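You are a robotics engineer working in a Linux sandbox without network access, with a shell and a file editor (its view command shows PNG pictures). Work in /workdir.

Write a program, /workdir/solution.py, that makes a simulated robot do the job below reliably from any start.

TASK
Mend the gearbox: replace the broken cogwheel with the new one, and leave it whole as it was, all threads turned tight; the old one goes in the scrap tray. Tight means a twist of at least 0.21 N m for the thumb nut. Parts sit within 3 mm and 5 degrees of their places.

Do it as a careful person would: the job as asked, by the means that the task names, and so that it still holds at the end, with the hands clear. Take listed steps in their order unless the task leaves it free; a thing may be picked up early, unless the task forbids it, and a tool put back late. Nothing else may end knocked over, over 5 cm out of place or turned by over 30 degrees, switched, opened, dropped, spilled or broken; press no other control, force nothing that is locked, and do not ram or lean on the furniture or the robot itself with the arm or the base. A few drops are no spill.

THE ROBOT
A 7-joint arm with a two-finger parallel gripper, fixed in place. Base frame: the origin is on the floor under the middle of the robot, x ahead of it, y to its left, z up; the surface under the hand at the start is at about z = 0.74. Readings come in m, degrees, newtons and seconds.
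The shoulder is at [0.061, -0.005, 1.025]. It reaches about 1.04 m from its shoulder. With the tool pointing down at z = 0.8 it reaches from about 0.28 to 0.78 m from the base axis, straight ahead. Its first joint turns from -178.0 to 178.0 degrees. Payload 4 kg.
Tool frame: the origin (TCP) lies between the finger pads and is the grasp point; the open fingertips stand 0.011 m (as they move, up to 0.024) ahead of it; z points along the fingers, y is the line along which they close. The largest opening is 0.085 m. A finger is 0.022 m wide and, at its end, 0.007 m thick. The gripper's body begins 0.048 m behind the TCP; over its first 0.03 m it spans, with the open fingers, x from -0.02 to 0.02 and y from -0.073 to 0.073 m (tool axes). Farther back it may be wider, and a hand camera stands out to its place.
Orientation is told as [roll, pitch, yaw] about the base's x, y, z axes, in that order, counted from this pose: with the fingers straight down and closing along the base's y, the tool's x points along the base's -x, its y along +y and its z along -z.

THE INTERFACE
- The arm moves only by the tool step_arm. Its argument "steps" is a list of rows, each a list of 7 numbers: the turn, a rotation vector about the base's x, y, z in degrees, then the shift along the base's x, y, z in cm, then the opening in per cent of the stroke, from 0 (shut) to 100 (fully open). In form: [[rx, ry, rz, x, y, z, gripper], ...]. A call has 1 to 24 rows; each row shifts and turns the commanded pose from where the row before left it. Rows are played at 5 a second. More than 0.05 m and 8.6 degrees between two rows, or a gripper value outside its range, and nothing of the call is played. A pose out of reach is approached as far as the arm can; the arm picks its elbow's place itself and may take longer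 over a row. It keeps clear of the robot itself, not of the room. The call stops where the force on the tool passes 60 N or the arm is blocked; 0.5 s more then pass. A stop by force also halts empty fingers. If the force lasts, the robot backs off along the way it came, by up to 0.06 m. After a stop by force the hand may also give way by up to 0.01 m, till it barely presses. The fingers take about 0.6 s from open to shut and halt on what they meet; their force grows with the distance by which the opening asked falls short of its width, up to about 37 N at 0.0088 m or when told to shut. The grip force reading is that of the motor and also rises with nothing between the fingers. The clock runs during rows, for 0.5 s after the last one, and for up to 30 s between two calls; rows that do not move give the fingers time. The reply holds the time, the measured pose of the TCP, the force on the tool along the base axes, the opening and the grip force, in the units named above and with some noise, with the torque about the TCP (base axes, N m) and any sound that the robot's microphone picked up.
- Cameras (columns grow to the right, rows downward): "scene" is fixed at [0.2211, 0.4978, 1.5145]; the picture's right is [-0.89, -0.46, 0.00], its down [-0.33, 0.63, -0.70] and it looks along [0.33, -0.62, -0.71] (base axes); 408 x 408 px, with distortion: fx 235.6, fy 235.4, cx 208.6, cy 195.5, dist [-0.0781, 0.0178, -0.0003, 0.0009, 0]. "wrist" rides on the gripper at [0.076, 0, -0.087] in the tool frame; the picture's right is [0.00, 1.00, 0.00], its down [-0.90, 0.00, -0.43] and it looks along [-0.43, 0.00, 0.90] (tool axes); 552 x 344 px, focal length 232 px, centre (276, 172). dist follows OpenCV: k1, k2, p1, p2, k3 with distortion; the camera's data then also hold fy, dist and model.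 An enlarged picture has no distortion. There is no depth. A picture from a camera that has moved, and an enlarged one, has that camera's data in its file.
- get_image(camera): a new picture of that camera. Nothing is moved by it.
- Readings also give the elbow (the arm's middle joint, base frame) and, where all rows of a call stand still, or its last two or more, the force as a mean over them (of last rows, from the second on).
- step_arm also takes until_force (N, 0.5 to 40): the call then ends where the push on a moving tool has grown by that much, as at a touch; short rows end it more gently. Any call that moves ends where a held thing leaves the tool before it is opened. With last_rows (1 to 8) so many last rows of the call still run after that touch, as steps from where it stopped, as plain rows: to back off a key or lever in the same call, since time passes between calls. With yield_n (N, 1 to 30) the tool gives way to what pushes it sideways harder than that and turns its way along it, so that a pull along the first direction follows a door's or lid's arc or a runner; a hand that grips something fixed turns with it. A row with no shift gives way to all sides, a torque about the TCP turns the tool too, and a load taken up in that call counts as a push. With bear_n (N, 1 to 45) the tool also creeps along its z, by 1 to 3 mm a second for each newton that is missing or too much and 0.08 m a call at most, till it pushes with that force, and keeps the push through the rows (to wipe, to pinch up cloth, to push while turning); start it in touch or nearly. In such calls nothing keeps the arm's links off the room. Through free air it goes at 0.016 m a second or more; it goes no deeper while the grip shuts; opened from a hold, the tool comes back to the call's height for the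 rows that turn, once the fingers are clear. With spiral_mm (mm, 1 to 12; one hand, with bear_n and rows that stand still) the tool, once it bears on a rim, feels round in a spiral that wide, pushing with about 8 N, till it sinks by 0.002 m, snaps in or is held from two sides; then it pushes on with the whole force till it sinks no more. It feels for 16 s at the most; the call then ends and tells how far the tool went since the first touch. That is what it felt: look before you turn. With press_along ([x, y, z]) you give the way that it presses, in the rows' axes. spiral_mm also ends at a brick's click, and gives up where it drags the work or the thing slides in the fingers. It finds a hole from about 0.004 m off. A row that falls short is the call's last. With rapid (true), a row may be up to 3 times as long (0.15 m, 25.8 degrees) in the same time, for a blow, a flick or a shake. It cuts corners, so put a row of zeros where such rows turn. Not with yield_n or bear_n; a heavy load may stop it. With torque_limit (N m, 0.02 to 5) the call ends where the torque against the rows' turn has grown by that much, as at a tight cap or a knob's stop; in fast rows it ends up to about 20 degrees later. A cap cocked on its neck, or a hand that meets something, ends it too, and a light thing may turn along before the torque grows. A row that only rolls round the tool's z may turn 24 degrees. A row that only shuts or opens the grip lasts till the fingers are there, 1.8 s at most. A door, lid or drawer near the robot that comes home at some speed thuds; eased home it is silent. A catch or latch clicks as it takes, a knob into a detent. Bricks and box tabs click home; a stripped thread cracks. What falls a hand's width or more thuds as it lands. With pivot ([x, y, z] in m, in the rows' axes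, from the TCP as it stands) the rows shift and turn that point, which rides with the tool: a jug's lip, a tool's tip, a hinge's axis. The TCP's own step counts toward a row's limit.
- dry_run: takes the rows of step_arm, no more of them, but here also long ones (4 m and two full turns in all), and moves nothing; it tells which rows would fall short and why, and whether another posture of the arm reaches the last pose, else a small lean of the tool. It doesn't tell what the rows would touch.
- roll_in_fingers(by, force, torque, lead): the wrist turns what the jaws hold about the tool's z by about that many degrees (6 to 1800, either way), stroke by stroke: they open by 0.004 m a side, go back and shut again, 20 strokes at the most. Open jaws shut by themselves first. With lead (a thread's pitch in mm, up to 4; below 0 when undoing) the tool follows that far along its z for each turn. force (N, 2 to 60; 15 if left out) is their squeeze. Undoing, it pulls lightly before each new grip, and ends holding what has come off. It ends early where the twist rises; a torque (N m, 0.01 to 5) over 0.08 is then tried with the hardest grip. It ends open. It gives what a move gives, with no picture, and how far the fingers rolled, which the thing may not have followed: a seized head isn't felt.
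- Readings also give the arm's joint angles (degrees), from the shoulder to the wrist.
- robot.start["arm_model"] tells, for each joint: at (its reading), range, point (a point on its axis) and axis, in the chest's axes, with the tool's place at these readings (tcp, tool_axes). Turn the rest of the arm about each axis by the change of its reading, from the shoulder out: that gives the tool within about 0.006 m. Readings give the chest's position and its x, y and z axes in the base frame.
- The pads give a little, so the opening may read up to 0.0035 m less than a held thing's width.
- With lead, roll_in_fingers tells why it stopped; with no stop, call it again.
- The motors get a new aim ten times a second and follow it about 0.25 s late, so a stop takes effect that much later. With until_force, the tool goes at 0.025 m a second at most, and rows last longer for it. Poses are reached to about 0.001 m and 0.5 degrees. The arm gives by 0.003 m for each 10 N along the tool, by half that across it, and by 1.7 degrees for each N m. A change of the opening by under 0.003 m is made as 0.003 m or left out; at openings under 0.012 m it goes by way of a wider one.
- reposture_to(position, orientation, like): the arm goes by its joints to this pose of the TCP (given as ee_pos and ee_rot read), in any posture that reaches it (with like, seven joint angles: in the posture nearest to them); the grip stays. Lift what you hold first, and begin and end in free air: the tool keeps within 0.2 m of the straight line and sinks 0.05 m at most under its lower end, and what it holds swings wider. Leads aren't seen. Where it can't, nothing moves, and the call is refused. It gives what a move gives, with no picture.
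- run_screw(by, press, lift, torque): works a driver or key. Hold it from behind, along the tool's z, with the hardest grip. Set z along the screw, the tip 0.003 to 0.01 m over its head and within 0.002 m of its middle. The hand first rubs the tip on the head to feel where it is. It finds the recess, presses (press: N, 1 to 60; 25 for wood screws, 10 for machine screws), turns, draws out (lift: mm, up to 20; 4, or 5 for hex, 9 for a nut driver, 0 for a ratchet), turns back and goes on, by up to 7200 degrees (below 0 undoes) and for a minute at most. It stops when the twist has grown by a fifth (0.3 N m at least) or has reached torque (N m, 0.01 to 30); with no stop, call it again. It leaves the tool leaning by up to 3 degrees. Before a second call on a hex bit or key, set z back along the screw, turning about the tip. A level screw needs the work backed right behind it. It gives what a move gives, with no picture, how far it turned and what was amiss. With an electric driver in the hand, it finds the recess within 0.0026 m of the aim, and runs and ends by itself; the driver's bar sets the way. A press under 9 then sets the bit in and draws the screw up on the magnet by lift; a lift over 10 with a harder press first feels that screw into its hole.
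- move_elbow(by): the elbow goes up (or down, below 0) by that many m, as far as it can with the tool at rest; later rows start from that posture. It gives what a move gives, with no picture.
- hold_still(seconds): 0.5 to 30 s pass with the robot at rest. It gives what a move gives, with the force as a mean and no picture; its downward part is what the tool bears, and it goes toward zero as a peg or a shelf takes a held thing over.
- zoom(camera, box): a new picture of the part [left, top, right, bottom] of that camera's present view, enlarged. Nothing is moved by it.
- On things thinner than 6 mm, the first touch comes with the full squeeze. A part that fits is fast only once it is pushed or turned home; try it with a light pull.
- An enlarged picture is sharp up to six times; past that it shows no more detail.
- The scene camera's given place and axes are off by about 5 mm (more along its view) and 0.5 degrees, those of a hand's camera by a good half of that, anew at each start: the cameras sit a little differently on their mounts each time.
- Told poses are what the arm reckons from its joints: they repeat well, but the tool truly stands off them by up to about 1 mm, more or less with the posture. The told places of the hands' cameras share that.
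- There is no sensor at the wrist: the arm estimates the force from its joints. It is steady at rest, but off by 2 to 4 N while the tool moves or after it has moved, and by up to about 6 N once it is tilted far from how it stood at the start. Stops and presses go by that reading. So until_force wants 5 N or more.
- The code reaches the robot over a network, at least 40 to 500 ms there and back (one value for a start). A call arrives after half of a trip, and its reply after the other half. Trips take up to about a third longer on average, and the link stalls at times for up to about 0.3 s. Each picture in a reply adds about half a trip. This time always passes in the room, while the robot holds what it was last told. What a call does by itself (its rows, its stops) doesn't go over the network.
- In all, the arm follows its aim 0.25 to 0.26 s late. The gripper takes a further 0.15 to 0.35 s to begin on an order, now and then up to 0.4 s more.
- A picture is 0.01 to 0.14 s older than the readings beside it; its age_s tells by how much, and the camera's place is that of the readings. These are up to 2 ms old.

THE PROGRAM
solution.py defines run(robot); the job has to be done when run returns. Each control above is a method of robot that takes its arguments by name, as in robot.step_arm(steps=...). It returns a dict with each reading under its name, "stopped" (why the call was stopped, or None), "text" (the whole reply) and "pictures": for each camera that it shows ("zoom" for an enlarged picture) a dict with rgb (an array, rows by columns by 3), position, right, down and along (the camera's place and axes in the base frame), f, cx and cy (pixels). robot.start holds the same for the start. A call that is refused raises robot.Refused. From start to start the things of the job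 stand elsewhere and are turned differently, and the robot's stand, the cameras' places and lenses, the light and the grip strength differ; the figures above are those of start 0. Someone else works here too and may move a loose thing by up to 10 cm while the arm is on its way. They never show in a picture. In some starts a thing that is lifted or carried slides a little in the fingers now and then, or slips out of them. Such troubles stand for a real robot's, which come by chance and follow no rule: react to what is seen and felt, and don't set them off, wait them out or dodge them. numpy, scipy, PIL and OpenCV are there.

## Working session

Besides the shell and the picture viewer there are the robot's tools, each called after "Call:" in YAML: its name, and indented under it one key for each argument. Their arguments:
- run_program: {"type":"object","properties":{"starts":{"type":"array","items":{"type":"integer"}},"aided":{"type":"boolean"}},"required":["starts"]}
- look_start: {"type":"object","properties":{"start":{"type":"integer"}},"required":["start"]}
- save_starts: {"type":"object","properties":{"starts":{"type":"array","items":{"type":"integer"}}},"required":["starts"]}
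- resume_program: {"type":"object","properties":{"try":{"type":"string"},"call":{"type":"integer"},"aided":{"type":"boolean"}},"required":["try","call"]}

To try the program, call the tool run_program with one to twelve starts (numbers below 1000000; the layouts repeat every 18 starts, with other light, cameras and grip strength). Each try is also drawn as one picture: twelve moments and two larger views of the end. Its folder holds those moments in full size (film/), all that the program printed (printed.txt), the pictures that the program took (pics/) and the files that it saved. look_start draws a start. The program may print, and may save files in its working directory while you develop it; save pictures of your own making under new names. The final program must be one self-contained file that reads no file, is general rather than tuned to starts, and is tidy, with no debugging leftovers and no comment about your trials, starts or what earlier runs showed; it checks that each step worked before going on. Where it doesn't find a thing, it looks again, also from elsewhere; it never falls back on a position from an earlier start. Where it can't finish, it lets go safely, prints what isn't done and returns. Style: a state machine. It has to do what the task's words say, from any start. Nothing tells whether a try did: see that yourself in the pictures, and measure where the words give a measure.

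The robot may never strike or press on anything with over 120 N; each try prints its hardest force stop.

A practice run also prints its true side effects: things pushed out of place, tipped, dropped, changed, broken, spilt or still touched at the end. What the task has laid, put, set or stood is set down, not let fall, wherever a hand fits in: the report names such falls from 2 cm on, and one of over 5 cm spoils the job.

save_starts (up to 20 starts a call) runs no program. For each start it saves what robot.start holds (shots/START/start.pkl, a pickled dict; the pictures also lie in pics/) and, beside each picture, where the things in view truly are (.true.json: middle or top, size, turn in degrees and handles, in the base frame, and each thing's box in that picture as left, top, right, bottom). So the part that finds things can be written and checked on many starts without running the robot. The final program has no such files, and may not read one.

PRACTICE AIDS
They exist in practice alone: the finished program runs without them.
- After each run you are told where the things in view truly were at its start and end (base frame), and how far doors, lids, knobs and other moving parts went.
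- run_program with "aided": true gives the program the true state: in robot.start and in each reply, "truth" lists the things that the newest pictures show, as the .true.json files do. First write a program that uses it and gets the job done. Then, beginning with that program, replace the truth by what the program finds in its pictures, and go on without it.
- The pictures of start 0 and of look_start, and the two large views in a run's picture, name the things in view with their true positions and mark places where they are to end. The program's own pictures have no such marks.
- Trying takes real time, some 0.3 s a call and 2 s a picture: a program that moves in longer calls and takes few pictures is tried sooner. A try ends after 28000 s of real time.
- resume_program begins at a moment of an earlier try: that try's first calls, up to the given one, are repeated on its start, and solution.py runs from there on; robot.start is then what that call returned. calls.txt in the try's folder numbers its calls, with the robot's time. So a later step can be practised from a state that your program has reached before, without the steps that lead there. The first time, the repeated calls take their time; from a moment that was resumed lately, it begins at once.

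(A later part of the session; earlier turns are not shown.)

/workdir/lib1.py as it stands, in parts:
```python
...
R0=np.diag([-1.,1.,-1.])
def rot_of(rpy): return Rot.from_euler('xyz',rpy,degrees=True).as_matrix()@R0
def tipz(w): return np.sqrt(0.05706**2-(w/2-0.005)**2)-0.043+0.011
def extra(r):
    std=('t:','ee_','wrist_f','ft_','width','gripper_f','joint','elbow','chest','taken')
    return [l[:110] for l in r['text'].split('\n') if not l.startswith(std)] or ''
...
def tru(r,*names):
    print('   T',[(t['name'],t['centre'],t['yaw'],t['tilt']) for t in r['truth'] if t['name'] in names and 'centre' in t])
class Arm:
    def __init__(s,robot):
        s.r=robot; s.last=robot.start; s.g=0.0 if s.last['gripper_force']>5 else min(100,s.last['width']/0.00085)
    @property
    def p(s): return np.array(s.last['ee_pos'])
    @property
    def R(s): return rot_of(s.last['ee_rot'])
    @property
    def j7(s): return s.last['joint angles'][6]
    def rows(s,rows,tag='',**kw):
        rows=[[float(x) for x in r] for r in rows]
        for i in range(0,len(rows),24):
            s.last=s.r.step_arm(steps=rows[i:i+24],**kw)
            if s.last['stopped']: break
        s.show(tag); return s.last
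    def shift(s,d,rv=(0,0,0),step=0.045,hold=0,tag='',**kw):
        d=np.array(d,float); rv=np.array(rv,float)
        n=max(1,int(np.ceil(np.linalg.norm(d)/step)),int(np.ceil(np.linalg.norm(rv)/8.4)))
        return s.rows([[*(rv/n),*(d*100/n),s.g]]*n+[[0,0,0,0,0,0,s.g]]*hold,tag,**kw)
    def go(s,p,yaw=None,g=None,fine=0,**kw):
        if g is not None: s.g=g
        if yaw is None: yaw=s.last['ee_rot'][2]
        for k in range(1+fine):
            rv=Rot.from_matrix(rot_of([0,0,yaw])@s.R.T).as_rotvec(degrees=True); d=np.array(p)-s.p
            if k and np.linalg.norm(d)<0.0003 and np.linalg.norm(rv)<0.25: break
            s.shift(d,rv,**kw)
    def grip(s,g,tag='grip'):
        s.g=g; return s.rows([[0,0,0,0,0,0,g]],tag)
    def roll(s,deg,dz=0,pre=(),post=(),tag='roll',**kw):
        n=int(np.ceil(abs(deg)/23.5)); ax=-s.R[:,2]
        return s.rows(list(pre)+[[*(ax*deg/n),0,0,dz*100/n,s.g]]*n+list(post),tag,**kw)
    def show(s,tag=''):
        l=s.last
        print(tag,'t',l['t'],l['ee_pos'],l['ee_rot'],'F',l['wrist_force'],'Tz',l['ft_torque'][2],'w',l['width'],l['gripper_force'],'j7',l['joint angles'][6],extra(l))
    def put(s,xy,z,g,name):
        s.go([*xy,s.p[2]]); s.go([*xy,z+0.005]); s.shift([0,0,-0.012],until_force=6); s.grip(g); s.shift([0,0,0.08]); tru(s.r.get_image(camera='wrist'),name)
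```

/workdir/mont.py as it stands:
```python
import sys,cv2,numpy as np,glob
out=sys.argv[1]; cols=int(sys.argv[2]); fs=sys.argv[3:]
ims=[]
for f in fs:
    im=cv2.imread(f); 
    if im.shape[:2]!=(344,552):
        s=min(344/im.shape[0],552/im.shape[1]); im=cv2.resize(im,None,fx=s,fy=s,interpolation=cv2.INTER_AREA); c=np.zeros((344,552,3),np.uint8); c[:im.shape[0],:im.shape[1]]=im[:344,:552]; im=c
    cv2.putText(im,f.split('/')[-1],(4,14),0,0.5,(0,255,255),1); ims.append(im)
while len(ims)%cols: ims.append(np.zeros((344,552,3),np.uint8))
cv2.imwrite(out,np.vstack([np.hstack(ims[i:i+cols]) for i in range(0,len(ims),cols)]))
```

```bash
cd /workdir; python3 - <<'E'
s=open('lib1.py').read()
i=s.index('class Arm:')
s=s[:i]+'''class Arm:
    def __init__(s,robot):
        s.r=robot; s.last=robot.start; s.g=0.0 if s.last['gripper_force']>5 else min(100,s.last['width']/0.00085)
        s.c=s.p; s.C=s.R
    @property
    def p(s): return np.array(s.last['ee_pos'])
    @property
    def R(s): return rot_of(s.last['ee_rot'])
    @property
    def j7(s): return s.last['joint angles'][6]
    @property
    def yaw(s): return Rot.from_matrix(s.C@R0.T).as_euler('xyz',degrees=True)[2]
    def rows(s,rows,tag='',**kw):
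        rows=[[float(x) for x in r] for r in rows]
        for i in range(0,len(rows),24):
            s.last=s.r.step_arm(steps=rows[i:i+24],**kw)
            for r in rows[i:i+24]:
                s.c=s.c+np.array(r[3:6])/100; s.C=Rot.from_rotvec(r[:3],degrees=True).as_matrix()@s.C
            if s.last['stopped'] or 'bear_n' in kw:
                s.c=s.p
                if any(abs(x)>0 for r in rows for x in r[:3]): s.C=s.R
                if s.last['stopped']: break
        s.show(tag); return s.last
    def shift(s,d,rv=(0,0,0),step=0.045,hold=0,tag='',**kw):
        d=np.array(d,float); rv=np.array(rv,float)
        if np.linalg.norm(rv)<1e-6: rv=rv*0
        n=max(1,int(np.ceil(np.linalg.norm(d)/step)),int(np.ceil(np.linalg.norm(rv)/8.4)))
        return s.rows([[*(rv/n),*(d*100/n),s.g]]*n+[[0,0,0,0,0,0,s.g]]*hold,tag,**kw)
    def go(s,p,yaw=None,g=None,**kw):
        if g is not None: s.g=g
        if yaw is None: yaw=s.yaw
        s.shift(np.array(p)-s.c,Rot.from_matrix(rot_of([0,0,yaw])@s.C.T).as_rotvec(degrees=True),**kw)
    def grip(s,g,tag='grip'):
        s.g=g; return s.rows([[0,0,0,0,0,0,g]],tag)
    def roll(s,deg,dz=0,pre=(),post=(),tag='roll',rate=23.5,**kw):
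        n=int(np.ceil(abs(deg)/rate)); ax=-s.C[:,2]
        return s.rows(list(pre)+[[*(ax*deg/n),0,0,dz*100/n,s.g]]*n+list(post),tag,**kw)
    def show(s,tag=''):
        l=s.last
        print(tag,'t',l['t'],l['ee_pos'],'e',np.round((s.p-s.c)*1000,1),l['ee_rot'],'F',l['wrist_force'],'Tz',l['ft_torque'][2],'w',l['width'],l['gripper_force'],'j',l['joint angles'][2],l['joint angles'][6],extra(l))
    def put(s,xy,z,g,name,yaw=None):
        s.go([*xy,s.c[2]],yaw); s.go([*xy,z+0.005]); s.shift([0,0,-0.012],until_force=6); s.grip(g); s.shift([0,0,0.08]); tru(s.r.get_image(camera='wrist'),name)
    def zoom(s,P,half):
        cp=s.p+s.R@np.array([0.076,0,-0.087]); d=s.R.T@(np.array(P)-cp)
        z=d@[-0.43,0,0.903]; x=276+231.5*d[1]/z; y=172+231.5*(d@[-0.903,0,-0.43])/z
        h=max(231.5*half/z,29); w=h*552/344
        x=np.clip(x,w,552-w); y=np.clip(y,h,344-h)
        return s.r.zoom(camera='wrist',box=[float(x-w),float(y-h),float(x+w),float(y+h)])
'''
open('lib1.py','w').write(s)
E
cat lib1.py > solution.py; cat >> solution.py <<'E'
def run(robot):
    a=Arm(robot)
    c=np.array([0.5342,0.0160,0]); yaw=-110
    u=np.array([np.cos(np.radians(yaw)),np.sin(np.radians(yaw)),0])
    at=lambda s,z: np.array([*(c+u*s)[:2],z])
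    a.go(at(0,0.87),yaw,g=60); robot.get_image(camera='wrist'); a.zoom(at(-0.08,0.81),0.06); a.zoom(at(0.03,0.806),0.05)
    a.go(at(0,0.818),hold=2); a.grip(0); robot.get_image(camera='wrist')
    a.shift([0,0,0.03],step=0.005); tru(robot.get_image(camera='wrist'),'bearing bar','pinion gear')
    a.shift([0,0,0.02])
    a.put([0.47,0.33],0.762,55,'bearing bar',yaw=-100)
    a.go([*a.c[:2],0.87]); a.go(at(0.0612,0.87),yaw,g=50); robot.get_image(camera='wrist'); a.zoom(at(0.03,0.79),0.065);a.zoom(at(0.06,0.80),0.02);a.zoom(at(0.008,0.80),0.025)
    a.go(at(0.0612,0.782+tipz(0.02)),hold=2); a.grip(0); a.zoom(at(0.0612,0.79),0.04)
    a.shift([0,0,0.04],step=0.005); tru(a.zoom(a.p-[0,0,0.02],0.04),'output gear','broken cogwheel')
    a.shift([0,0,0.02])
    a.put([0.65,0.38],0.752+tipz(0.02),45,'output gear')
    a.go([*a.c[:2],0.87]); a.go(at(0.0084,0.87),g=50); robot.get_image(camera='wrist'); a.zoom(at(0.0,0.78),0.065)
    a.go(at(0.0084,0.7835+tipz(0.02)),hold=2); a.grip(0); a.zoom(at(0.0084,0.79),0.04)
    a.shift([0,0,0.052],step=0.006); tru(a.zoom(a.p-[0,0,0.02],0.04),'pinion gear','broken cogwheel')
    a.shift([0,0,0.02])
    a.put([0.658,-0.22],0.7835-0.014+tipz(0.02),45,'broken cogwheel')
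    a.go([*a.c[:2],0.87]); a.go(at(0.0084,0.87)); robot.get_image(camera='wrist'); a.zoom(at(0.0084,0.80),0.02); a.zoom(at(-0.052,0.78),0.03); a.zoom(at(0.06,0.79),0.02); a.zoom(at(-0.115,0.81),0.02)
    a.go([0.624,0.259,0.87]); robot.get_image(camera='wrist'); a.zoom([0.624,0.259,0.76],0.05)
    a.go([0.624,0.259,0.7655+tipz(0.02)],hold=2); a.grip(0); a.zoom(a.p-[0,0,0.02],0.04)
    a.go([0.624,0.259,0.88]); a.go(at(0.0084,0.88)); a.go(at(0.0084,0.86),hold=3); tru(robot.get_image(camera='wrist'),'cogwheel','pinion gear'); a.zoom(a.p-[0,0,0.012],0.015)
E
```

```text
(no output)
```

Call:
resume_program:
  try: "007_start0"
  call: 100
  aided: true

```text
start 0: the program ran to its end; ended at 312 s after 68 calls; force stops 0; side effects: drive double is still touched; picture: runs/008_start0/film.png
truly, at the start (base frame, m): gearbox base middle [0.534, 0.016, 0.777], turned -110.0 degrees; pinion gear middle [0.552, 0.065, 0.789], turned -110.0 degrees; cogwheel middle [0.624, 0.259, 0.758], turned 69.0 degrees; output gear middle [0.513, -0.041, 0.782], turned -110.0 degrees; bearing bar middle [0.534, 0.016, 0.801], turned -110.0 degrees; thumb nut middle [0.574, 0.124, 0.813], turned -110.0 degrees; thumb nut middle [0.495, -0.092, 0.813], turned -110.0 degrees; hand wheel middle [0.552, 0.065, 0.818], turned -110.0 degrees; broken cogwheel middle [0.532, 0.008, 0.777], turned -110.0 degrees; scrap tray top [0.658, -0.22, 0.744], turned -90.0 degrees; scrap tray middle [0.658, -0.22, 0.755], turned -90.0 degrees
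truly, at the end (base frame, m): gearbox base middle [0.534, 0.016, 0.777], turned -110.0 degrees; pinion gear middle [0.552, 0.065, 0.789], turned -110.0 degrees; cogwheel middle [0.531, 0.008, 0.828], turned 69.0 degrees; output gear middle [0.651, 0.381, 0.752], turned -110.0 degrees; bearing bar middle [0.47, 0.33, 0.745], turned -100.0 degrees; thumb nut middle [0.53, 0.269, 0.747], turned -129.0 degrees; thumb nut middle [0.549, -0.201, 0.747], turned -126.0 degrees; hand wheel middle [0.7, 0.13, 0.748], turned -110.0 degrees; broken cogwheel middle [0.658, -0.22, 0.762], turned -110.0 degrees; scrap tray top [0.658, -0.22, 0.744], turned -90.0 degrees; scrap tray middle [0.658, -0.22, 0.755], turned -90.0 degrees; leaflet middle [0.872, 0.037, 0.873], turned -82.0 degrees; yellow plug middle [0.515, -0.38, 0.747], turned -90.0 degrees
0207 36.6 j -11.0 60.0 ['mean force: [0.46, -0.76, 0.36]']
 t 287.7 [0.5312, 0.0084, 0.8609] e [-0.1  0.3  0.6] [0.1, 0.1, -110.1] F [0.2, -0.6, -1.9] Tz -0.09 w 0.0207 37.1 j -12.4 61.1 
   T [('pinion gear', [0.552, 0.065, 0.789], -110.0, 0), ('broken cogwheel', [0.531, 0.008, 0.829], -110.0, 0)]
 t 288.8 [0.531, 0.0083, 0.8812] e [-0.3  0.2  0.9] [0.1, 0.1, -110.1] F [1.0, -1.3, -0.4] Tz -0.1 w 0.0207 37.3 j -12.9 61.5 
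 t 290.8 [0.6579, -0.2205, 0.8804] e [-0.1 -0.5  0.1] [0.1, 0.0, -110.1] F [-0.3, 0.5, -1.3] Tz 0.05 w 0.0207 36.6 j -11.5 85.3 
 t 291.9 [0.6582, -0.2196, 0.7997] e [0.2 0.4 0.4] [0.1, 0.1, -110.1] F [-0.8, -0.4, 0.5] Tz 0.06 w 0.0207 37.3 j -10.9 84.5 
 t 293.2 [0.6581, -0.2201, 0.7945] e [0. 0. 0.] [0.1, 0.1, -110.1] F [0.2, -1.9, 1.0] Tz 0.09 w 0.0207 36.2 j -11.0 84.5 ['stopped in row 1: the force on the tool changed by as much as was asked; the commanded pose now lies on the ro']
grip t 294.5 [0.6581, -0.2201, 0.7945] e [0. 0. 0.] [0.0, 0.1, -110.1] F [0.2, -2.0, 0.6] Tz 0.09 w 0.0385 0.1 j -11.0 84.5 ['mean force: [0.26, -1.96, 0.7]']
 t 295.6 [0.6572, -0.2197, 0.875] e [-0.9  0.4  0.5] [0.1, 0.2, -110.0] F [-0.1, -2.0, 1.9] Tz 0.04 w 0.0385 0.1 j -11.7 85.2 
   T [('broken cogwheel', [0.658, -0.22, 0.762], -110.0, 0)]
 t 296.6 [0.6576, -0.2199, 0.8696] e [-0.5  0.2 -0.4] [0.0, 0.1, -110.1] F [0.7, -1.3, 2.4] Tz 0.11 w 0.0385 0.1 j -11.6 85.1 
 t 299.2 [0.5312, 0.0079, 0.8696] e [-0.1 -0.2 -0.4] [0.0, 0.1, -110.1] F [-1.3, -1.5, 0.6] Tz -0.11 w 0.0385 0.1 j -13.3 61.0 
 t 302.4 [0.6239, 0.2587, 0.8695] e [-0.1 -0.3 -0.5] [0.0, 0.0, -110.0] F [-1.0, -1.1, 0.1] Tz 0.03 w 0.0385 0.0 j -11.8 39.7 
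 t 305.1 [0.624, 0.2595, 0.7902] e [ 0.   0.5 -0.1] [0.1, 0.1, -110.1] F [-0.5, -2.3, -0.6] Tz 0.02 w 0.0385 0.0 j -11.2 38.8 ['mean force: [-0.62, -1.9, -0.32]']
grip t 306.5 [0.6239, 0.2595, 0.7903] e [-0.1  0.5 -0. ] [0.0, 0.1, -110.1] F [-0.3, -2.4, 0.2] Tz 0.04 w 0.0207 36.8 j -11.2 38.9 ['mean force: [-0.38, -2.37, -0.25]']
 t 307.8 [0.6231, 0.2589, 0.8795] e [-0.9 -0.1 -0.5] [0.0, 0.1, -110.0] F [0.5, -2.6, -1.0] Tz 0.03 w 0.0207 36.7 j -12.1 39.7 
 t 309.8 [0.5309, 0.0079, 0.8807] e [-0.4 -0.2  0.7] [0.0, 0.1, -110.1] F [0.6, -1.1, 0.1] Tz 0.07 w 0.0207 36.8 j -14.0 60.7 
 t 311.3 [0.531, 0.0078, 0.8599] e [-0.3 -0.3 -0.1] [0.1, 0.1, -110.1] F [-0.6, -0.6, 0.9] Tz 0.05 w 0.0207 37.2 j -13.7 60.4 ['mean force: [-0.52, -0.56, 0.57]']
   T [('pinion gear', [0.552, 0.065, 0.789], -110.0, 0), ('cogwheel', [0.531, 0.008, 0.828], 69.0, 0)]
```

```bash
cd /workdir; d=$(ls -d runs/* | tail -1); head -34 $d/printed.txt;  ls $d/pics/*.png | wc -l; python3 mont.py pics/m.png 3 $(ls $d/pics/*.png | tail -n 29 | head -15); python3 mont.py pics/m2.png 3 $(ls $d/pics/*.png | tail -n 14)
```

```text
 t 243.8 [0.5339, 0.0151, 0.8703] e [-0.3 -0.9  0.3] [0.1, -0.1, -110.2] F [-0.7, -0.8, 0.4] Tz 0.02 w 0.0507 0.1 j -11.9 60.5 
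 t 245.9 [0.5335, 0.0153, 0.8179] e [-0.7 -0.7 -0.1] [0.0, 0.1, -109.9] F [-0.4, -1.0, 1.4] Tz -0.06 w 0.0507 0.0 j -11.1 59.7 ['mean force: [-0.26, -0.93, 0.95]']
grip t 247.7 [0.5338, 0.0151, 0.8181] e [-0.4 -0.9  0.1] [0.1, 0.1, -110.0] F [-0.6, -0.8, 0.7] Tz -0.06 w 0.0318 36.9 j -11.1 59.7 ['mean force: [-0.33, -0.88, 0.95]']
 t 249.8 [0.5334, 0.0152, 0.8479] e [-0.8 -0.8 -0.1] [0.1, 0.1, -110.0] F [-0.4, -1.6, -1.6] Tz -0.08 w 0.0318 36.9 j -11.8 60.3 
   T [('pinion gear', [0.552, 0.065, 0.789], -110.0, 0), ('bearing bar', [0.534, 0.016, 0.83], -110.0, 0)]
 t 251.0 [0.5332, 0.0151, 0.8678] e [-1.  -0.9 -0.2] [0.1, 0.1, -109.9] F [0.7, -1.2, -0.8] Tz 0.01 w 0.0318 37.3 j -12.3 60.7 
 t 253.2 [0.4701, 0.3286, 0.867] e [ 0.1 -1.4 -1. ] [0.1, 0.0, -100.1] F [-0.9, -1.3, -2.3] Tz 0.04 w 0.0318 36.0 j -13.6 33.1 
 t 254.5 [0.4701, 0.329, 0.7668] e [ 0.1 -1.  -0.2] [0.1, 0.3, -100.1] F [-1.0, -1.4, -2.6] Tz -0.04 w 0.0318 37.3 j -11.7 31.2 
 t 255.8 [0.4698, 0.3287, 0.7634] e [0. 0. 0.] [0.0, 0.2, -100.1] F [-2.2, -1.0, -1.3] Tz 0.04 w 0.0318 36.9 j -11.7 31.1 ['stopped in row 1: the force on the tool changed by as much as was asked; the commanded pose now lies on the ro']
grip t 257.0 [0.4699, 0.3288, 0.7636] e [0.1 0.1 0.2] [0.0, 0.2, -100.1] F [-2.4, -1.1, 0.9] Tz 0.03 w 0.0462 0.0 j -11.7 31.2 ['mean force: [-2.37, -1.06, 0.3]']
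 t 258.1 [0.4697, 0.3287, 0.8434] e [-0.1  0.   0. ] [0.1, 0.3, -100.1] F [-1.0, -1.1, -0.5] Tz 0.05 w 0.0462 0.0 j -13.7 32.5 
   T [('bearing bar', [0.47, 0.33, 0.745], -100.0, 0)]
 t 259.1 [0.4695, 0.3283, 0.8696] e [-0.3 -0.4 -0.4] [0.0, 0.3, -100.1] F [-0.6, -0.7, 1.7] Tz 0.01 w 0.0462 0.0 j -14.2 32.9 
 t 261.6 [0.5129, -0.0422, 0.87] e [-0.4 -0.7  0. ] [-0.1, 0.2, -110.0] F [-1.4, -0.5, 0.9] Tz 0.01 w 0.0425 0.0 j -12.7 67.8 
 t 264.0 [0.5127, -0.0412, 0.8068] e [-0.6  0.3 -0. ] [0.0, 0.0, -110.0] F [-0.8, -2.7, 1.1] Tz -0.02 w 0.0425 0.1 j -11.1 65.8 ['mean force: [-0.93, -2.37, 0.21]']
grip t 265.9 [0.5133, -0.0416, 0.8068] e [ 0.  -0.1 -0. ] [0.2, 0.0, -110.0] F [1.0, -2.6, -0.5] Tz 0.01 w 0.0207 36.5 j -11.0 65.7 ['mean force: [0.3, -2.57, 0.04]']
 t 268.4 [0.5126, -0.041, 0.8462] e [-0.7  0.5 -0.6] [0.0, 0.0, -110.0] F [-1.8, -1.8, -0.9] Tz 0.0 w 0.0207 36.4 j -12.3 66.7 
   T [('output gear', [0.512, -0.041, 0.822], -110.0, 0), ('broken cogwheel', [0.532, 0.008, 0.777], -110.0, 0)]
 t 269.5 [0.5126, -0.0407, 0.867] e [-0.7  0.8  0.2] [0.0, 0.0, -110.0] F [-0.8, -1.8, 0.0] Tz 0.04 w 0.0207 37.1 j -12.8 67.1 
 t 272.3 [0.6501, 0.3806, 0.8663] e [ 0.1  0.6 -0.5] [0.3, 0.1, -110.1] F [-0.5, -2.0, 0.3] Tz -0.01 w 0.0207 36.8 j -9.0 35.0 
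 t 273.5 [0.65, 0.3804, 0.7818] e [-0.   0.4 -0. ] [0.2, 0.3, -110.1] F [0.8, -0.6, 0.1] Tz -0.02 w 0.0207 37.2 j -8.9 34.3 
 t 274.8 [0.6504, 0.3809, 0.7768] e [0. 0. 0.] [0.2, 0.3, -110.0] F [-1.1, -1.8, 3.6] Tz 0.07 w 0.0207 36.5 j -8.8 34.4 ['stopped in row 1: the force on the tool changed by as much as was asked; the commanded pose now lies on the ro']
grip t 276.1 [0.6504, 0.381, 0.7768] e [0.  0.1 0. ] [0.2, 0.3, -110.0] F [-1.0, -1.7, 3.6] Tz 0.07 w 0.0381 0.0 j -8.8 34.4 ['mean force: [-1.04, -1.76, 3.73]']
 t 277.1 [0.6497, 0.3805, 0.8566] e [-0.7 -0.4 -0.2] [0.1, 0.2, -110.1] F [-1.2, -1.1, 0.1] Tz 0.03 w 0.0381 0.0 j -8.9 35.0 
   T [('output gear', [0.651, 0.381, 0.752], -110.0, 0)]
 t 278.4 [0.6501, 0.3806, 0.8701] e [-0.3 -0.3  0.1] [0.1, 0.1, -110.1] F [-0.4, -0.5, 0.0] Tz -0.18 w 0.0381 0.0 j -8.9 35.2 
 t 281.0 [0.531, 0.0083, 0.8699] e [-0.3  0.2 -0.1] [0.1, 0.3, -110.0] F [-0.4, 0.1, 1.6] Tz -0.01 w 0.0422 0.0 j -12.5 61.7 
 t 282.9 [0.531, 0.0084, 0.8083] e [-0.3  0.3 -0. ] [0.1, 0.1, -110.1] F [0.3, -0.6, 0.4] Tz -0.04 w 0.0422 0.1 j -11.0 60.0 ['mean force: [0.49, -0.47, 0.14]']
grip t 285.0 [0.5312, 0.0082, 0.8083] e [-0.1  0.1 -0. ] [0.1, 0.1, -110.1] F [0.8, -1.0, 0.2] Tz 0.06 w 0.0207 36.6 j -11.0 60.0 ['mean force: [0.46, -0.76, 0.36]']
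 t 287.7 [0.5312, 0.0084, 0.8609] e [-0.1  0.3  0.6] [0.1, 0.1, -110.1] F [0.2, -0.6, -1.9] Tz -0.09 w 0.0207 37.1 j -12.4 61.1 
   T [('pinion gear', [0.552, 0.065, 0.789], -110.0, 0), ('broken cogwheel', [0.531, 0.008, 0.829], -110.0, 0)]
 t 288.8 [0.531, 0.0083, 0.8812] e [-0.3  0.2  0.9] [0.1, 0.1, -110.1] F [1.0, -1.3, -0.4] Tz -0.1 w 0.0207 37.3 j -12.9 61.5 
 t 290.8 [0.6579, -0.2205, 0.8804] e [-0.1 -0.5  0.1] [0.1, 0.0, -110.1] F [-0.3, 0.5, -1.3] Tz 0.05 w 0.0207 36.6 j -11.5 85.3 
 t 291.9 [0.6582, -0.2196, 0.7997] e [0.2 0.4 0.4] [0.1, 0.1, -110.1] F [-0.8, -0.4, 0.5] Tz 0.06 w 0.0207 37.3 j -10.9 84.5 
29
```

View /workdir/pics/m.png

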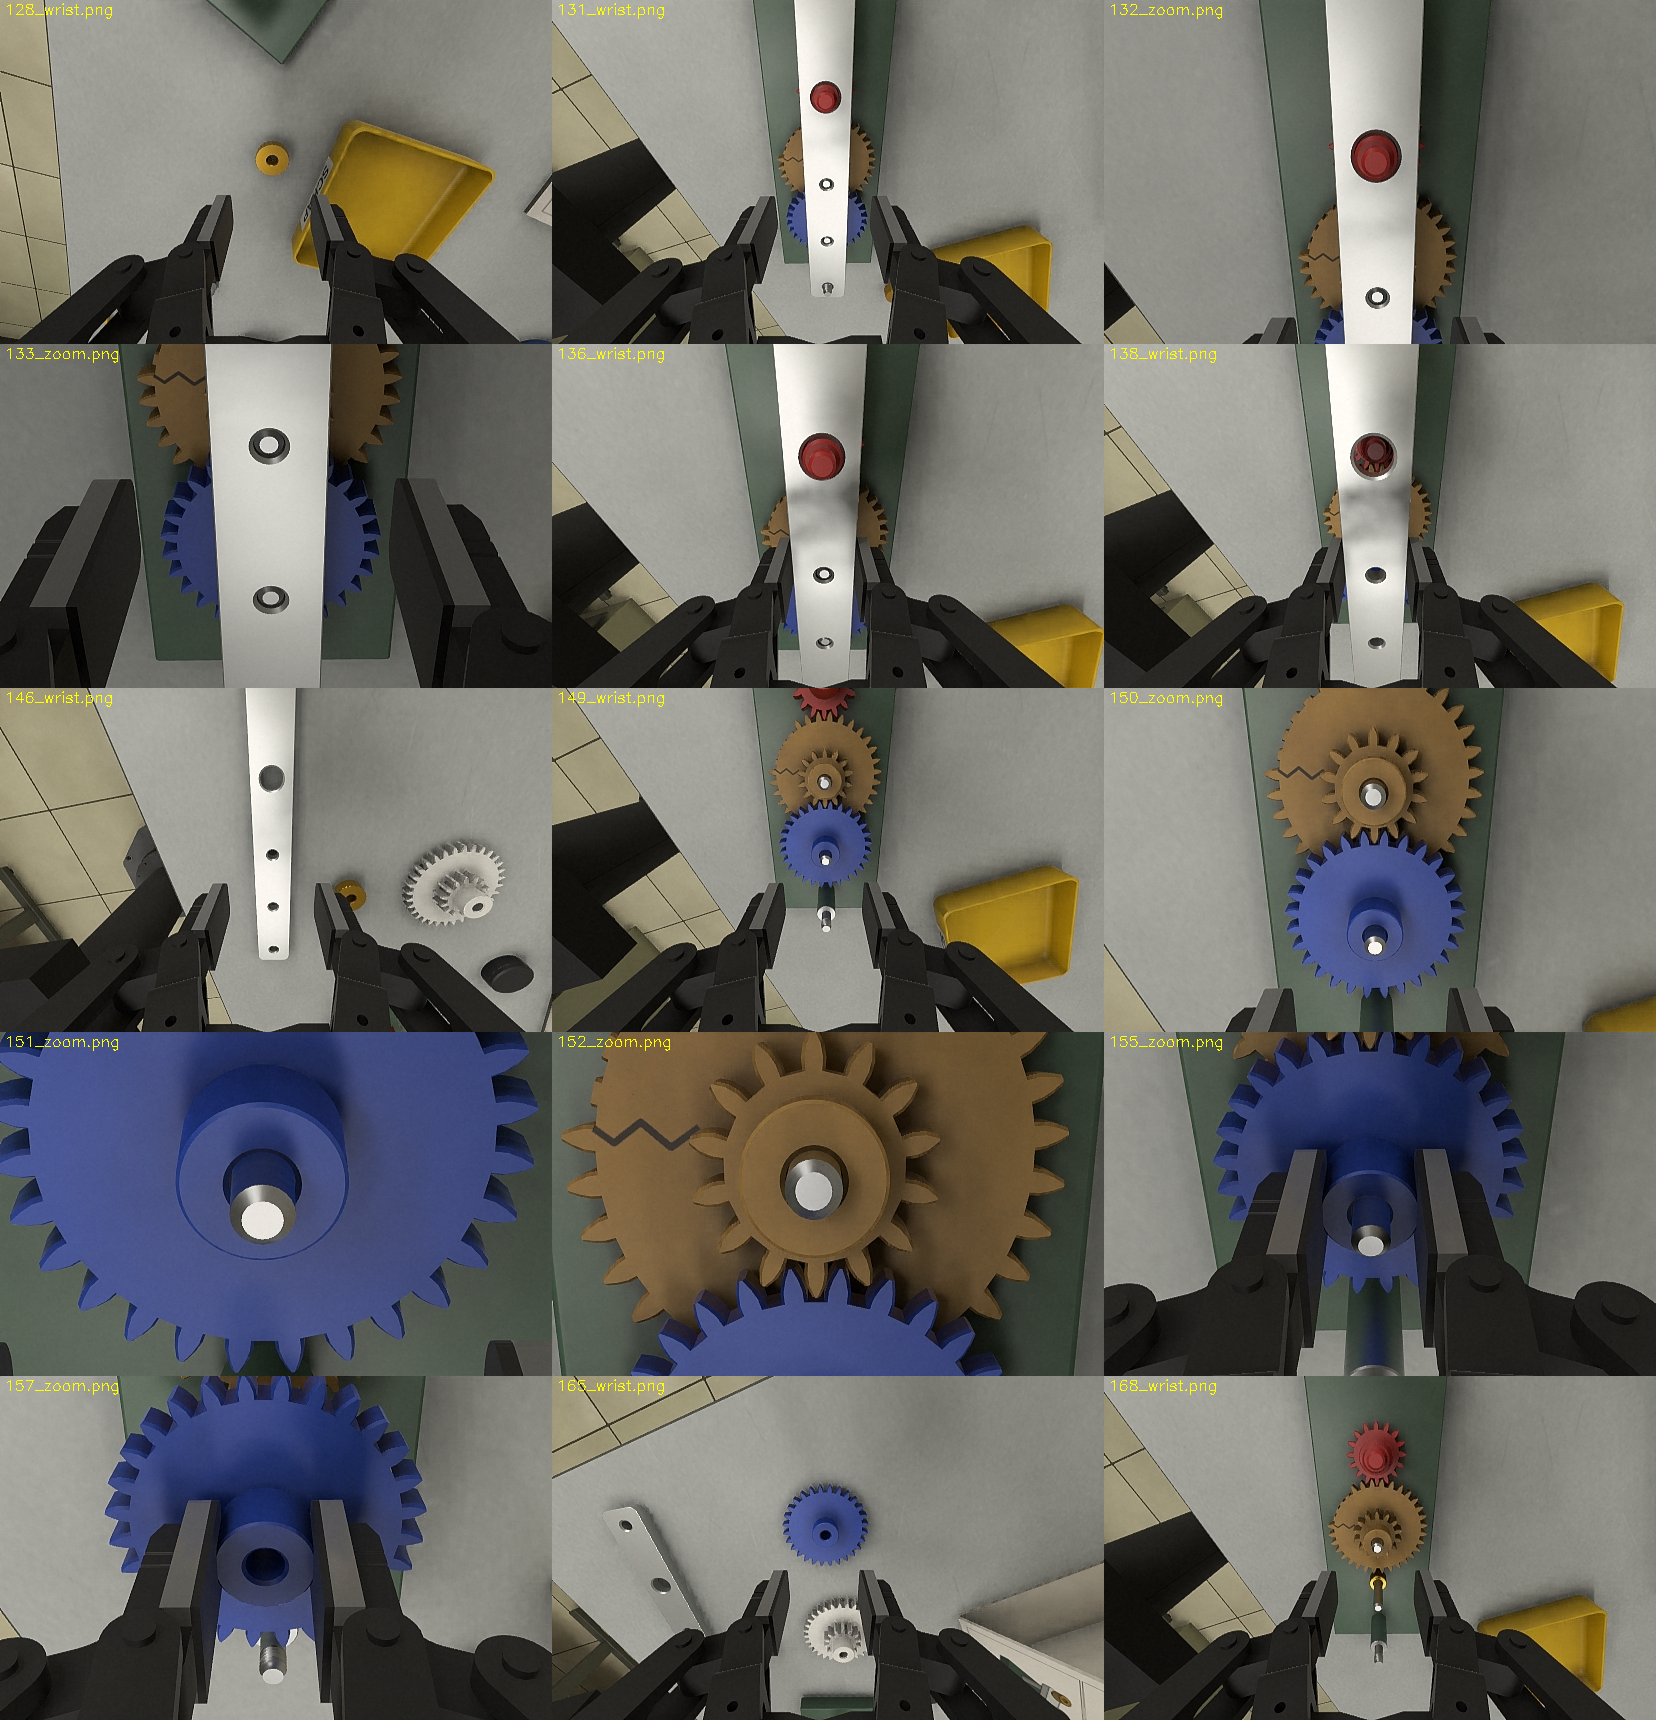

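View /workdir/pics/m2.png

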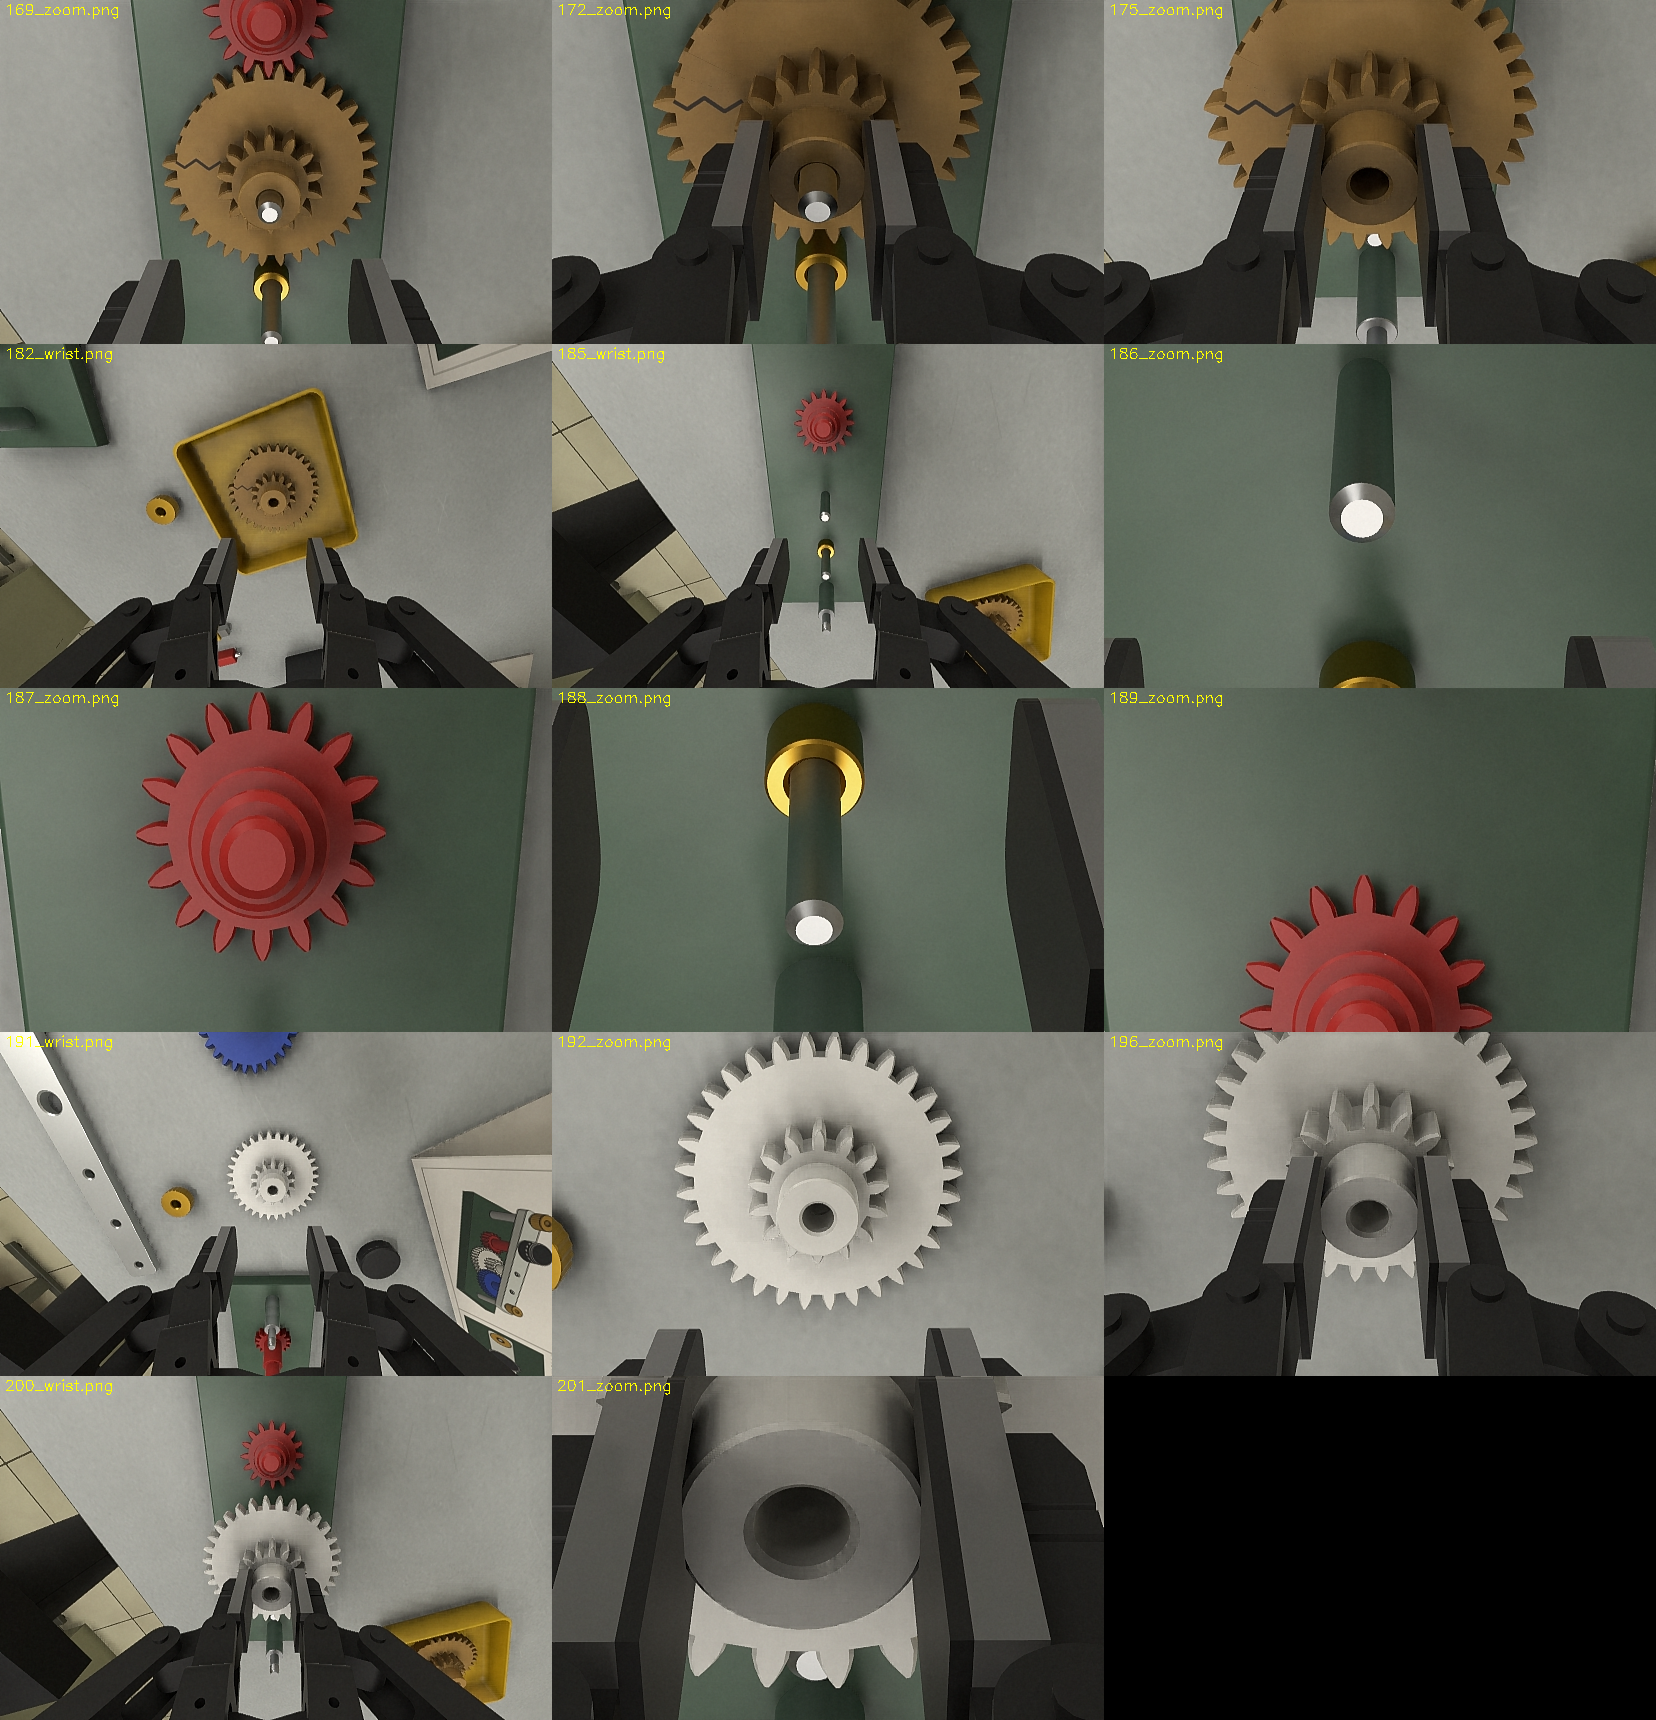

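```bash
cd /workdir; tail -2 runs/008_start0/calls.txt; cat lib1.py > solution.py; cat >> solution.py <<'E'
def run(robot):
    a=Arm(robot)
    c=np.array([0.5342,0.0160,0]); yaw=-110
    u=np.array([np.cos(np.radians(yaw)),np.sin(np.radians(yaw)),0])
    at=lambda s,z: np.array([*(c+u*s)[:2],z])
    T=lambda *n: tru(robot.get_image(camera='wrist'),*n)
    zs=0.7835+tipz(0.02)
    print('--- offset 2mm')
    a.go(at(0.0084+0.002,0.858),yaw,hold=1); a.shift([0,0,zs-0.004-0.858],until_force=10); T('cogwheel','pinion gear','gearbox base')
    print('--- clash')
    a.go(at(0.0084,0.858),step=0.01); a.go(at(0.0084,0.858),yaw+6.6,hold=1); a.shift([0,0,zs-0.004-0.858],until_force=8); T('cogwheel','pinion gear')
    for k in range(3):
        if a.p[2]<zs+0.002: break
        a.shift([0,0,0.002]); a.roll(3.7); a.shift([0,0,zs-0.004-a.c[2]],until_force=8); T('cogwheel','pinion gear')
    a.grip(45); a.go([*a.c[:2],0.87]); T('cogwheel','pinion gear')
    print('--- output')
    a.go([0.651,0.381,0.87],yaw); a.go([0.651,0.381,0.752+tipz(0.02)],hold=1); a.grip(0); a.go([*a.c[:2],0.87])
    zs=0.782+tipz(0.02)
    a.go(at(0.0612,0.87)); a.go(at(0.0612,0.845),hold=1); a.shift([0,0,zs-0.004-0.845],until_force=8); T('cogwheel','output gear')
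    for k in range(3):
        if a.p[2]<zs+0.002: break
        a.shift([0,0,0.002]); a.roll(4.3); a.shift([0,0,zs-0.004-a.c[2]],until_force=8); T('cogwheel','output gear')
    a.grip(45); a.go([*a.c[:2],0.87]); T('cogwheel','output gear')
    print('--- bar')
    a.go([0.47,0.33,0.87],-100,g=60); a.go([0.47,0.33,0.7655],hold=1); a.grip(0); a.go([*a.c[:2],0.875]); a.go(at(0,0.875),yaw); a.go(at(0,0.852),hold=2); T('bearing bar')
    a.shift([0,0,-0.04],until_force=10); T('bearing bar')
    a.grip(55); a.go([*a.c[:2],0.87]); T('bearing bar')
    print('--- nut')
    a.go([0.53,0.269,0.87],g=55); a.go([0.53,0.269,0.7665],hold=1); a.grip(0); a.go([*a.c[:2],0.87]); a.go(at(-0.115,0.87)); a.roll(140-a.j7); a.go(at(-0.115,0.846),hold=2); T('thumb nut')
    a.shift([0,0,-0.012],until_force=6); T('thumb nut')
E
```

```text
167 311.4 s get_image
168 311.7 s zoom
```

Call:
resume_program:
  try: "008_start0"
  call: 168
  aided: true

```text
start 0: the program ran to its end; ended at 381 s after 55 calls; force stops 0; side effects: drive nut is still touched; picture: runs/009_start0/film.png
truly, at the start (base frame, m): gearbox base middle [0.534, 0.016, 0.777], turned -110.0 degrees; pinion gear middle [0.552, 0.065, 0.789], turned -110.0 degrees; cogwheel middle [0.624, 0.259, 0.758], turned 69.0 degrees; output gear middle [0.513, -0.041, 0.782], turned -110.0 degrees; bearing bar middle [0.534, 0.016, 0.801], turned -110.0 degrees; thumb nut middle [0.574, 0.124, 0.813], turned -110.0 degrees; thumb nut middle [0.495, -0.092, 0.813], turned -110.0 degrees; hand wheel middle [0.552, 0.065, 0.818], turned -110.0 degrees; broken cogwheel middle [0.532, 0.008, 0.777], turned -110.0 degrees; scrap tray top [0.658, -0.22, 0.744], turned -90.0 degrees; scrap tray middle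 [0.658, -0.22, 0.755], turned -90.0 degrees
truly, at the end (base frame, m): gearbox base middle [0.534, 0.016, 0.777], turned -110.0 degrees; pinion gear middle [0.552, 0.065, 0.789], turned -108.0 degrees; cogwheel middle [0.531, 0.008, 0.777], turned 80.0 degrees; output gear middle [0.513, -0.041, 0.782], turned -101.0 degrees; bearing bar middle [0.534, 0.016, 0.801], turned -110.0 degrees; thumb nut middle [0.573, 0.124, 0.821], turned -38.0 degrees; thumb nut middle [0.549, -0.201, 0.747], turned -126.0 degrees; hand wheel middle [0.7, 0.13, 0.748], turned -110.0 degrees; broken cogwheel middle [0.658, -0.22, 0.762], turned -110.0 degrees; scrap tray top [0.658, -0.22, 0.744], turned -90.0 degrees; leaflet middle [0.872, 0.037, 0.873], turned -82.0 degrees; scrap tray middle [0.658, -0.22, 0.755], turned -90.0 degrees
 [-0.3, 0.0, -100.0] F [0.4, -1.3, -2.7] Tz 0.0 w 0.0318 37.2 j -18.3 30.8 
 t 361.1 [0.533, 0.0159, 0.8747] e [-1.2 -0.1 -0.3] [-0.1, 0.3, -109.9] F [-0.3, -0.6, -1.9] Tz 0.06 w 0.0318 36.7 j -16.5 58.7 
 t 362.4 [0.5327, 0.0154, 0.8524] e [-1.5 -0.6  0.4] [0.0, 0.2, -109.9] F [-1.1, -0.7, -0.4] Tz 0.12 w 0.0318 36.9 j -15.8 58.0 ['mean force: [-0.76, -0.76, -1.04]']
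   T [('bearing bar', [0.533, 0.016, 0.832], -110.0, 0)]
 t 365.1 [0.5339, 0.0154, 0.8219] e [0. 0. 0.] [0.0, 0.2, -109.9] F [-0.5, -0.4, -0.6] Tz -0.01 w 0.0318 36.8 j -15.0 57.1 ['stopped in row 1: the force on the tool changed by as much as was asked; the commanded pose now lies on the ro']
   T [('bearing bar', [0.534, 0.016, 0.801], -110.0, 0)]
grip t 366.6 [0.5339, 0.0153, 0.8221] e [ 0.  -0.1  0.2] [0.0, 0.2, -109.9] F [-1.5, -0.3, 1.7] Tz 0.01 w 0.0466 0.1 j -15.0 57.1 ['mean force: [-1.43, -0.3, 1.23]']
 t 367.6 [0.5329, 0.0156, 0.8701] e [-1.   0.2  0.1] [0.1, 0.2, -109.9] F [-1.1, -1.4, 1.7] Tz -0.09 w 0.0466 0.1 j -16.4 58.3 
   T [('bearing bar', [0.534, 0.016, 0.801], -110.0, 0)]
--- nut
 t 369.9 [0.5291, 0.2695, 0.8701] e [-0.9  0.5  0.1] [0.0, 0.0, -109.9] F [-0.6, -1.8, 1.0] Tz -0.01 w 0.0466 0.0 j -15.5 31.1 
 t 371.5 [0.5288, 0.2688, 0.7665] e [-1.2 -0.2 -0. ] [0.0, 0.2, -109.9] F [-1.0, -0.3, 0.7] Tz 0.11 w 0.0466 0.1 j -13.5 29.4 
grip t 373.4 [0.5289, 0.2688, 0.7667] e [-1.1 -0.2  0.2] [0.0, 0.2, -109.9] F [-0.8, -0.3, 0.6] Tz 0.07 w 0.0281 37.1 j -13.5 29.4 ['mean force: [-0.9, -0.3, 0.58]']
 t 374.7 [0.529, 0.2693, 0.87] e [-1.   0.3  0. ] [-0.1, 0.2, -109.9] F [-0.3, -1.0, -0.4] Tz 0.03 w 0.0281 36.3 j -15.8 31.3 
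 t 376.1 [0.5721, 0.1249, 0.8702] e [-1.4  0.8  0.2] [-0.1, 0.3, -109.8] F [-0.7, -0.7, -0.6] Tz 0.08 w 0.0281 36.3 j -16.4 47.2 
roll t 378.0 [0.5728, 0.1243, 0.8697] e [-0.7  0.2 -0.3] [-0.2, 0.3, -17.2] F [0.1, -1.8, 1.2] Tz 0.06 w 0.0281 36.0 j -79.1 104.9 
 t 379.2 [0.5722, 0.1246, 0.8459] e [-1.3  0.5 -0.1] [-0.3, 0.0, -17.2] F [-2.1, -1.7, 0.9] Tz 0.12 w 0.0281 37.3 j -77.3 103.7 ['mean force: [-1.78, -1.71, 0.38]']
   T [('thumb nut', [0.571, 0.125, 0.827], -37.0, 2), ('thumb nut', [0.549, -0.201, 0.747], -126.0, 0)]
 t 380.8 [0.573, 0.1246, 0.8397] e [0. 0. 0.] [-0.3, 0.0, -17.1] F [0.6, -1.8, 1.4] Tz 0.01 w 0.0281 36.8 j -76.7 103.7 ['stopped in row 1: the force on the tool changed by as much as was asked; the commanded pose now lies on the ro']
   T [('thumb nut', [0.573, 0.124, 0.821], -38.0, 0), ('thumb nut', [0.549, -0.201, 0.747], -126.0, 0)]
```

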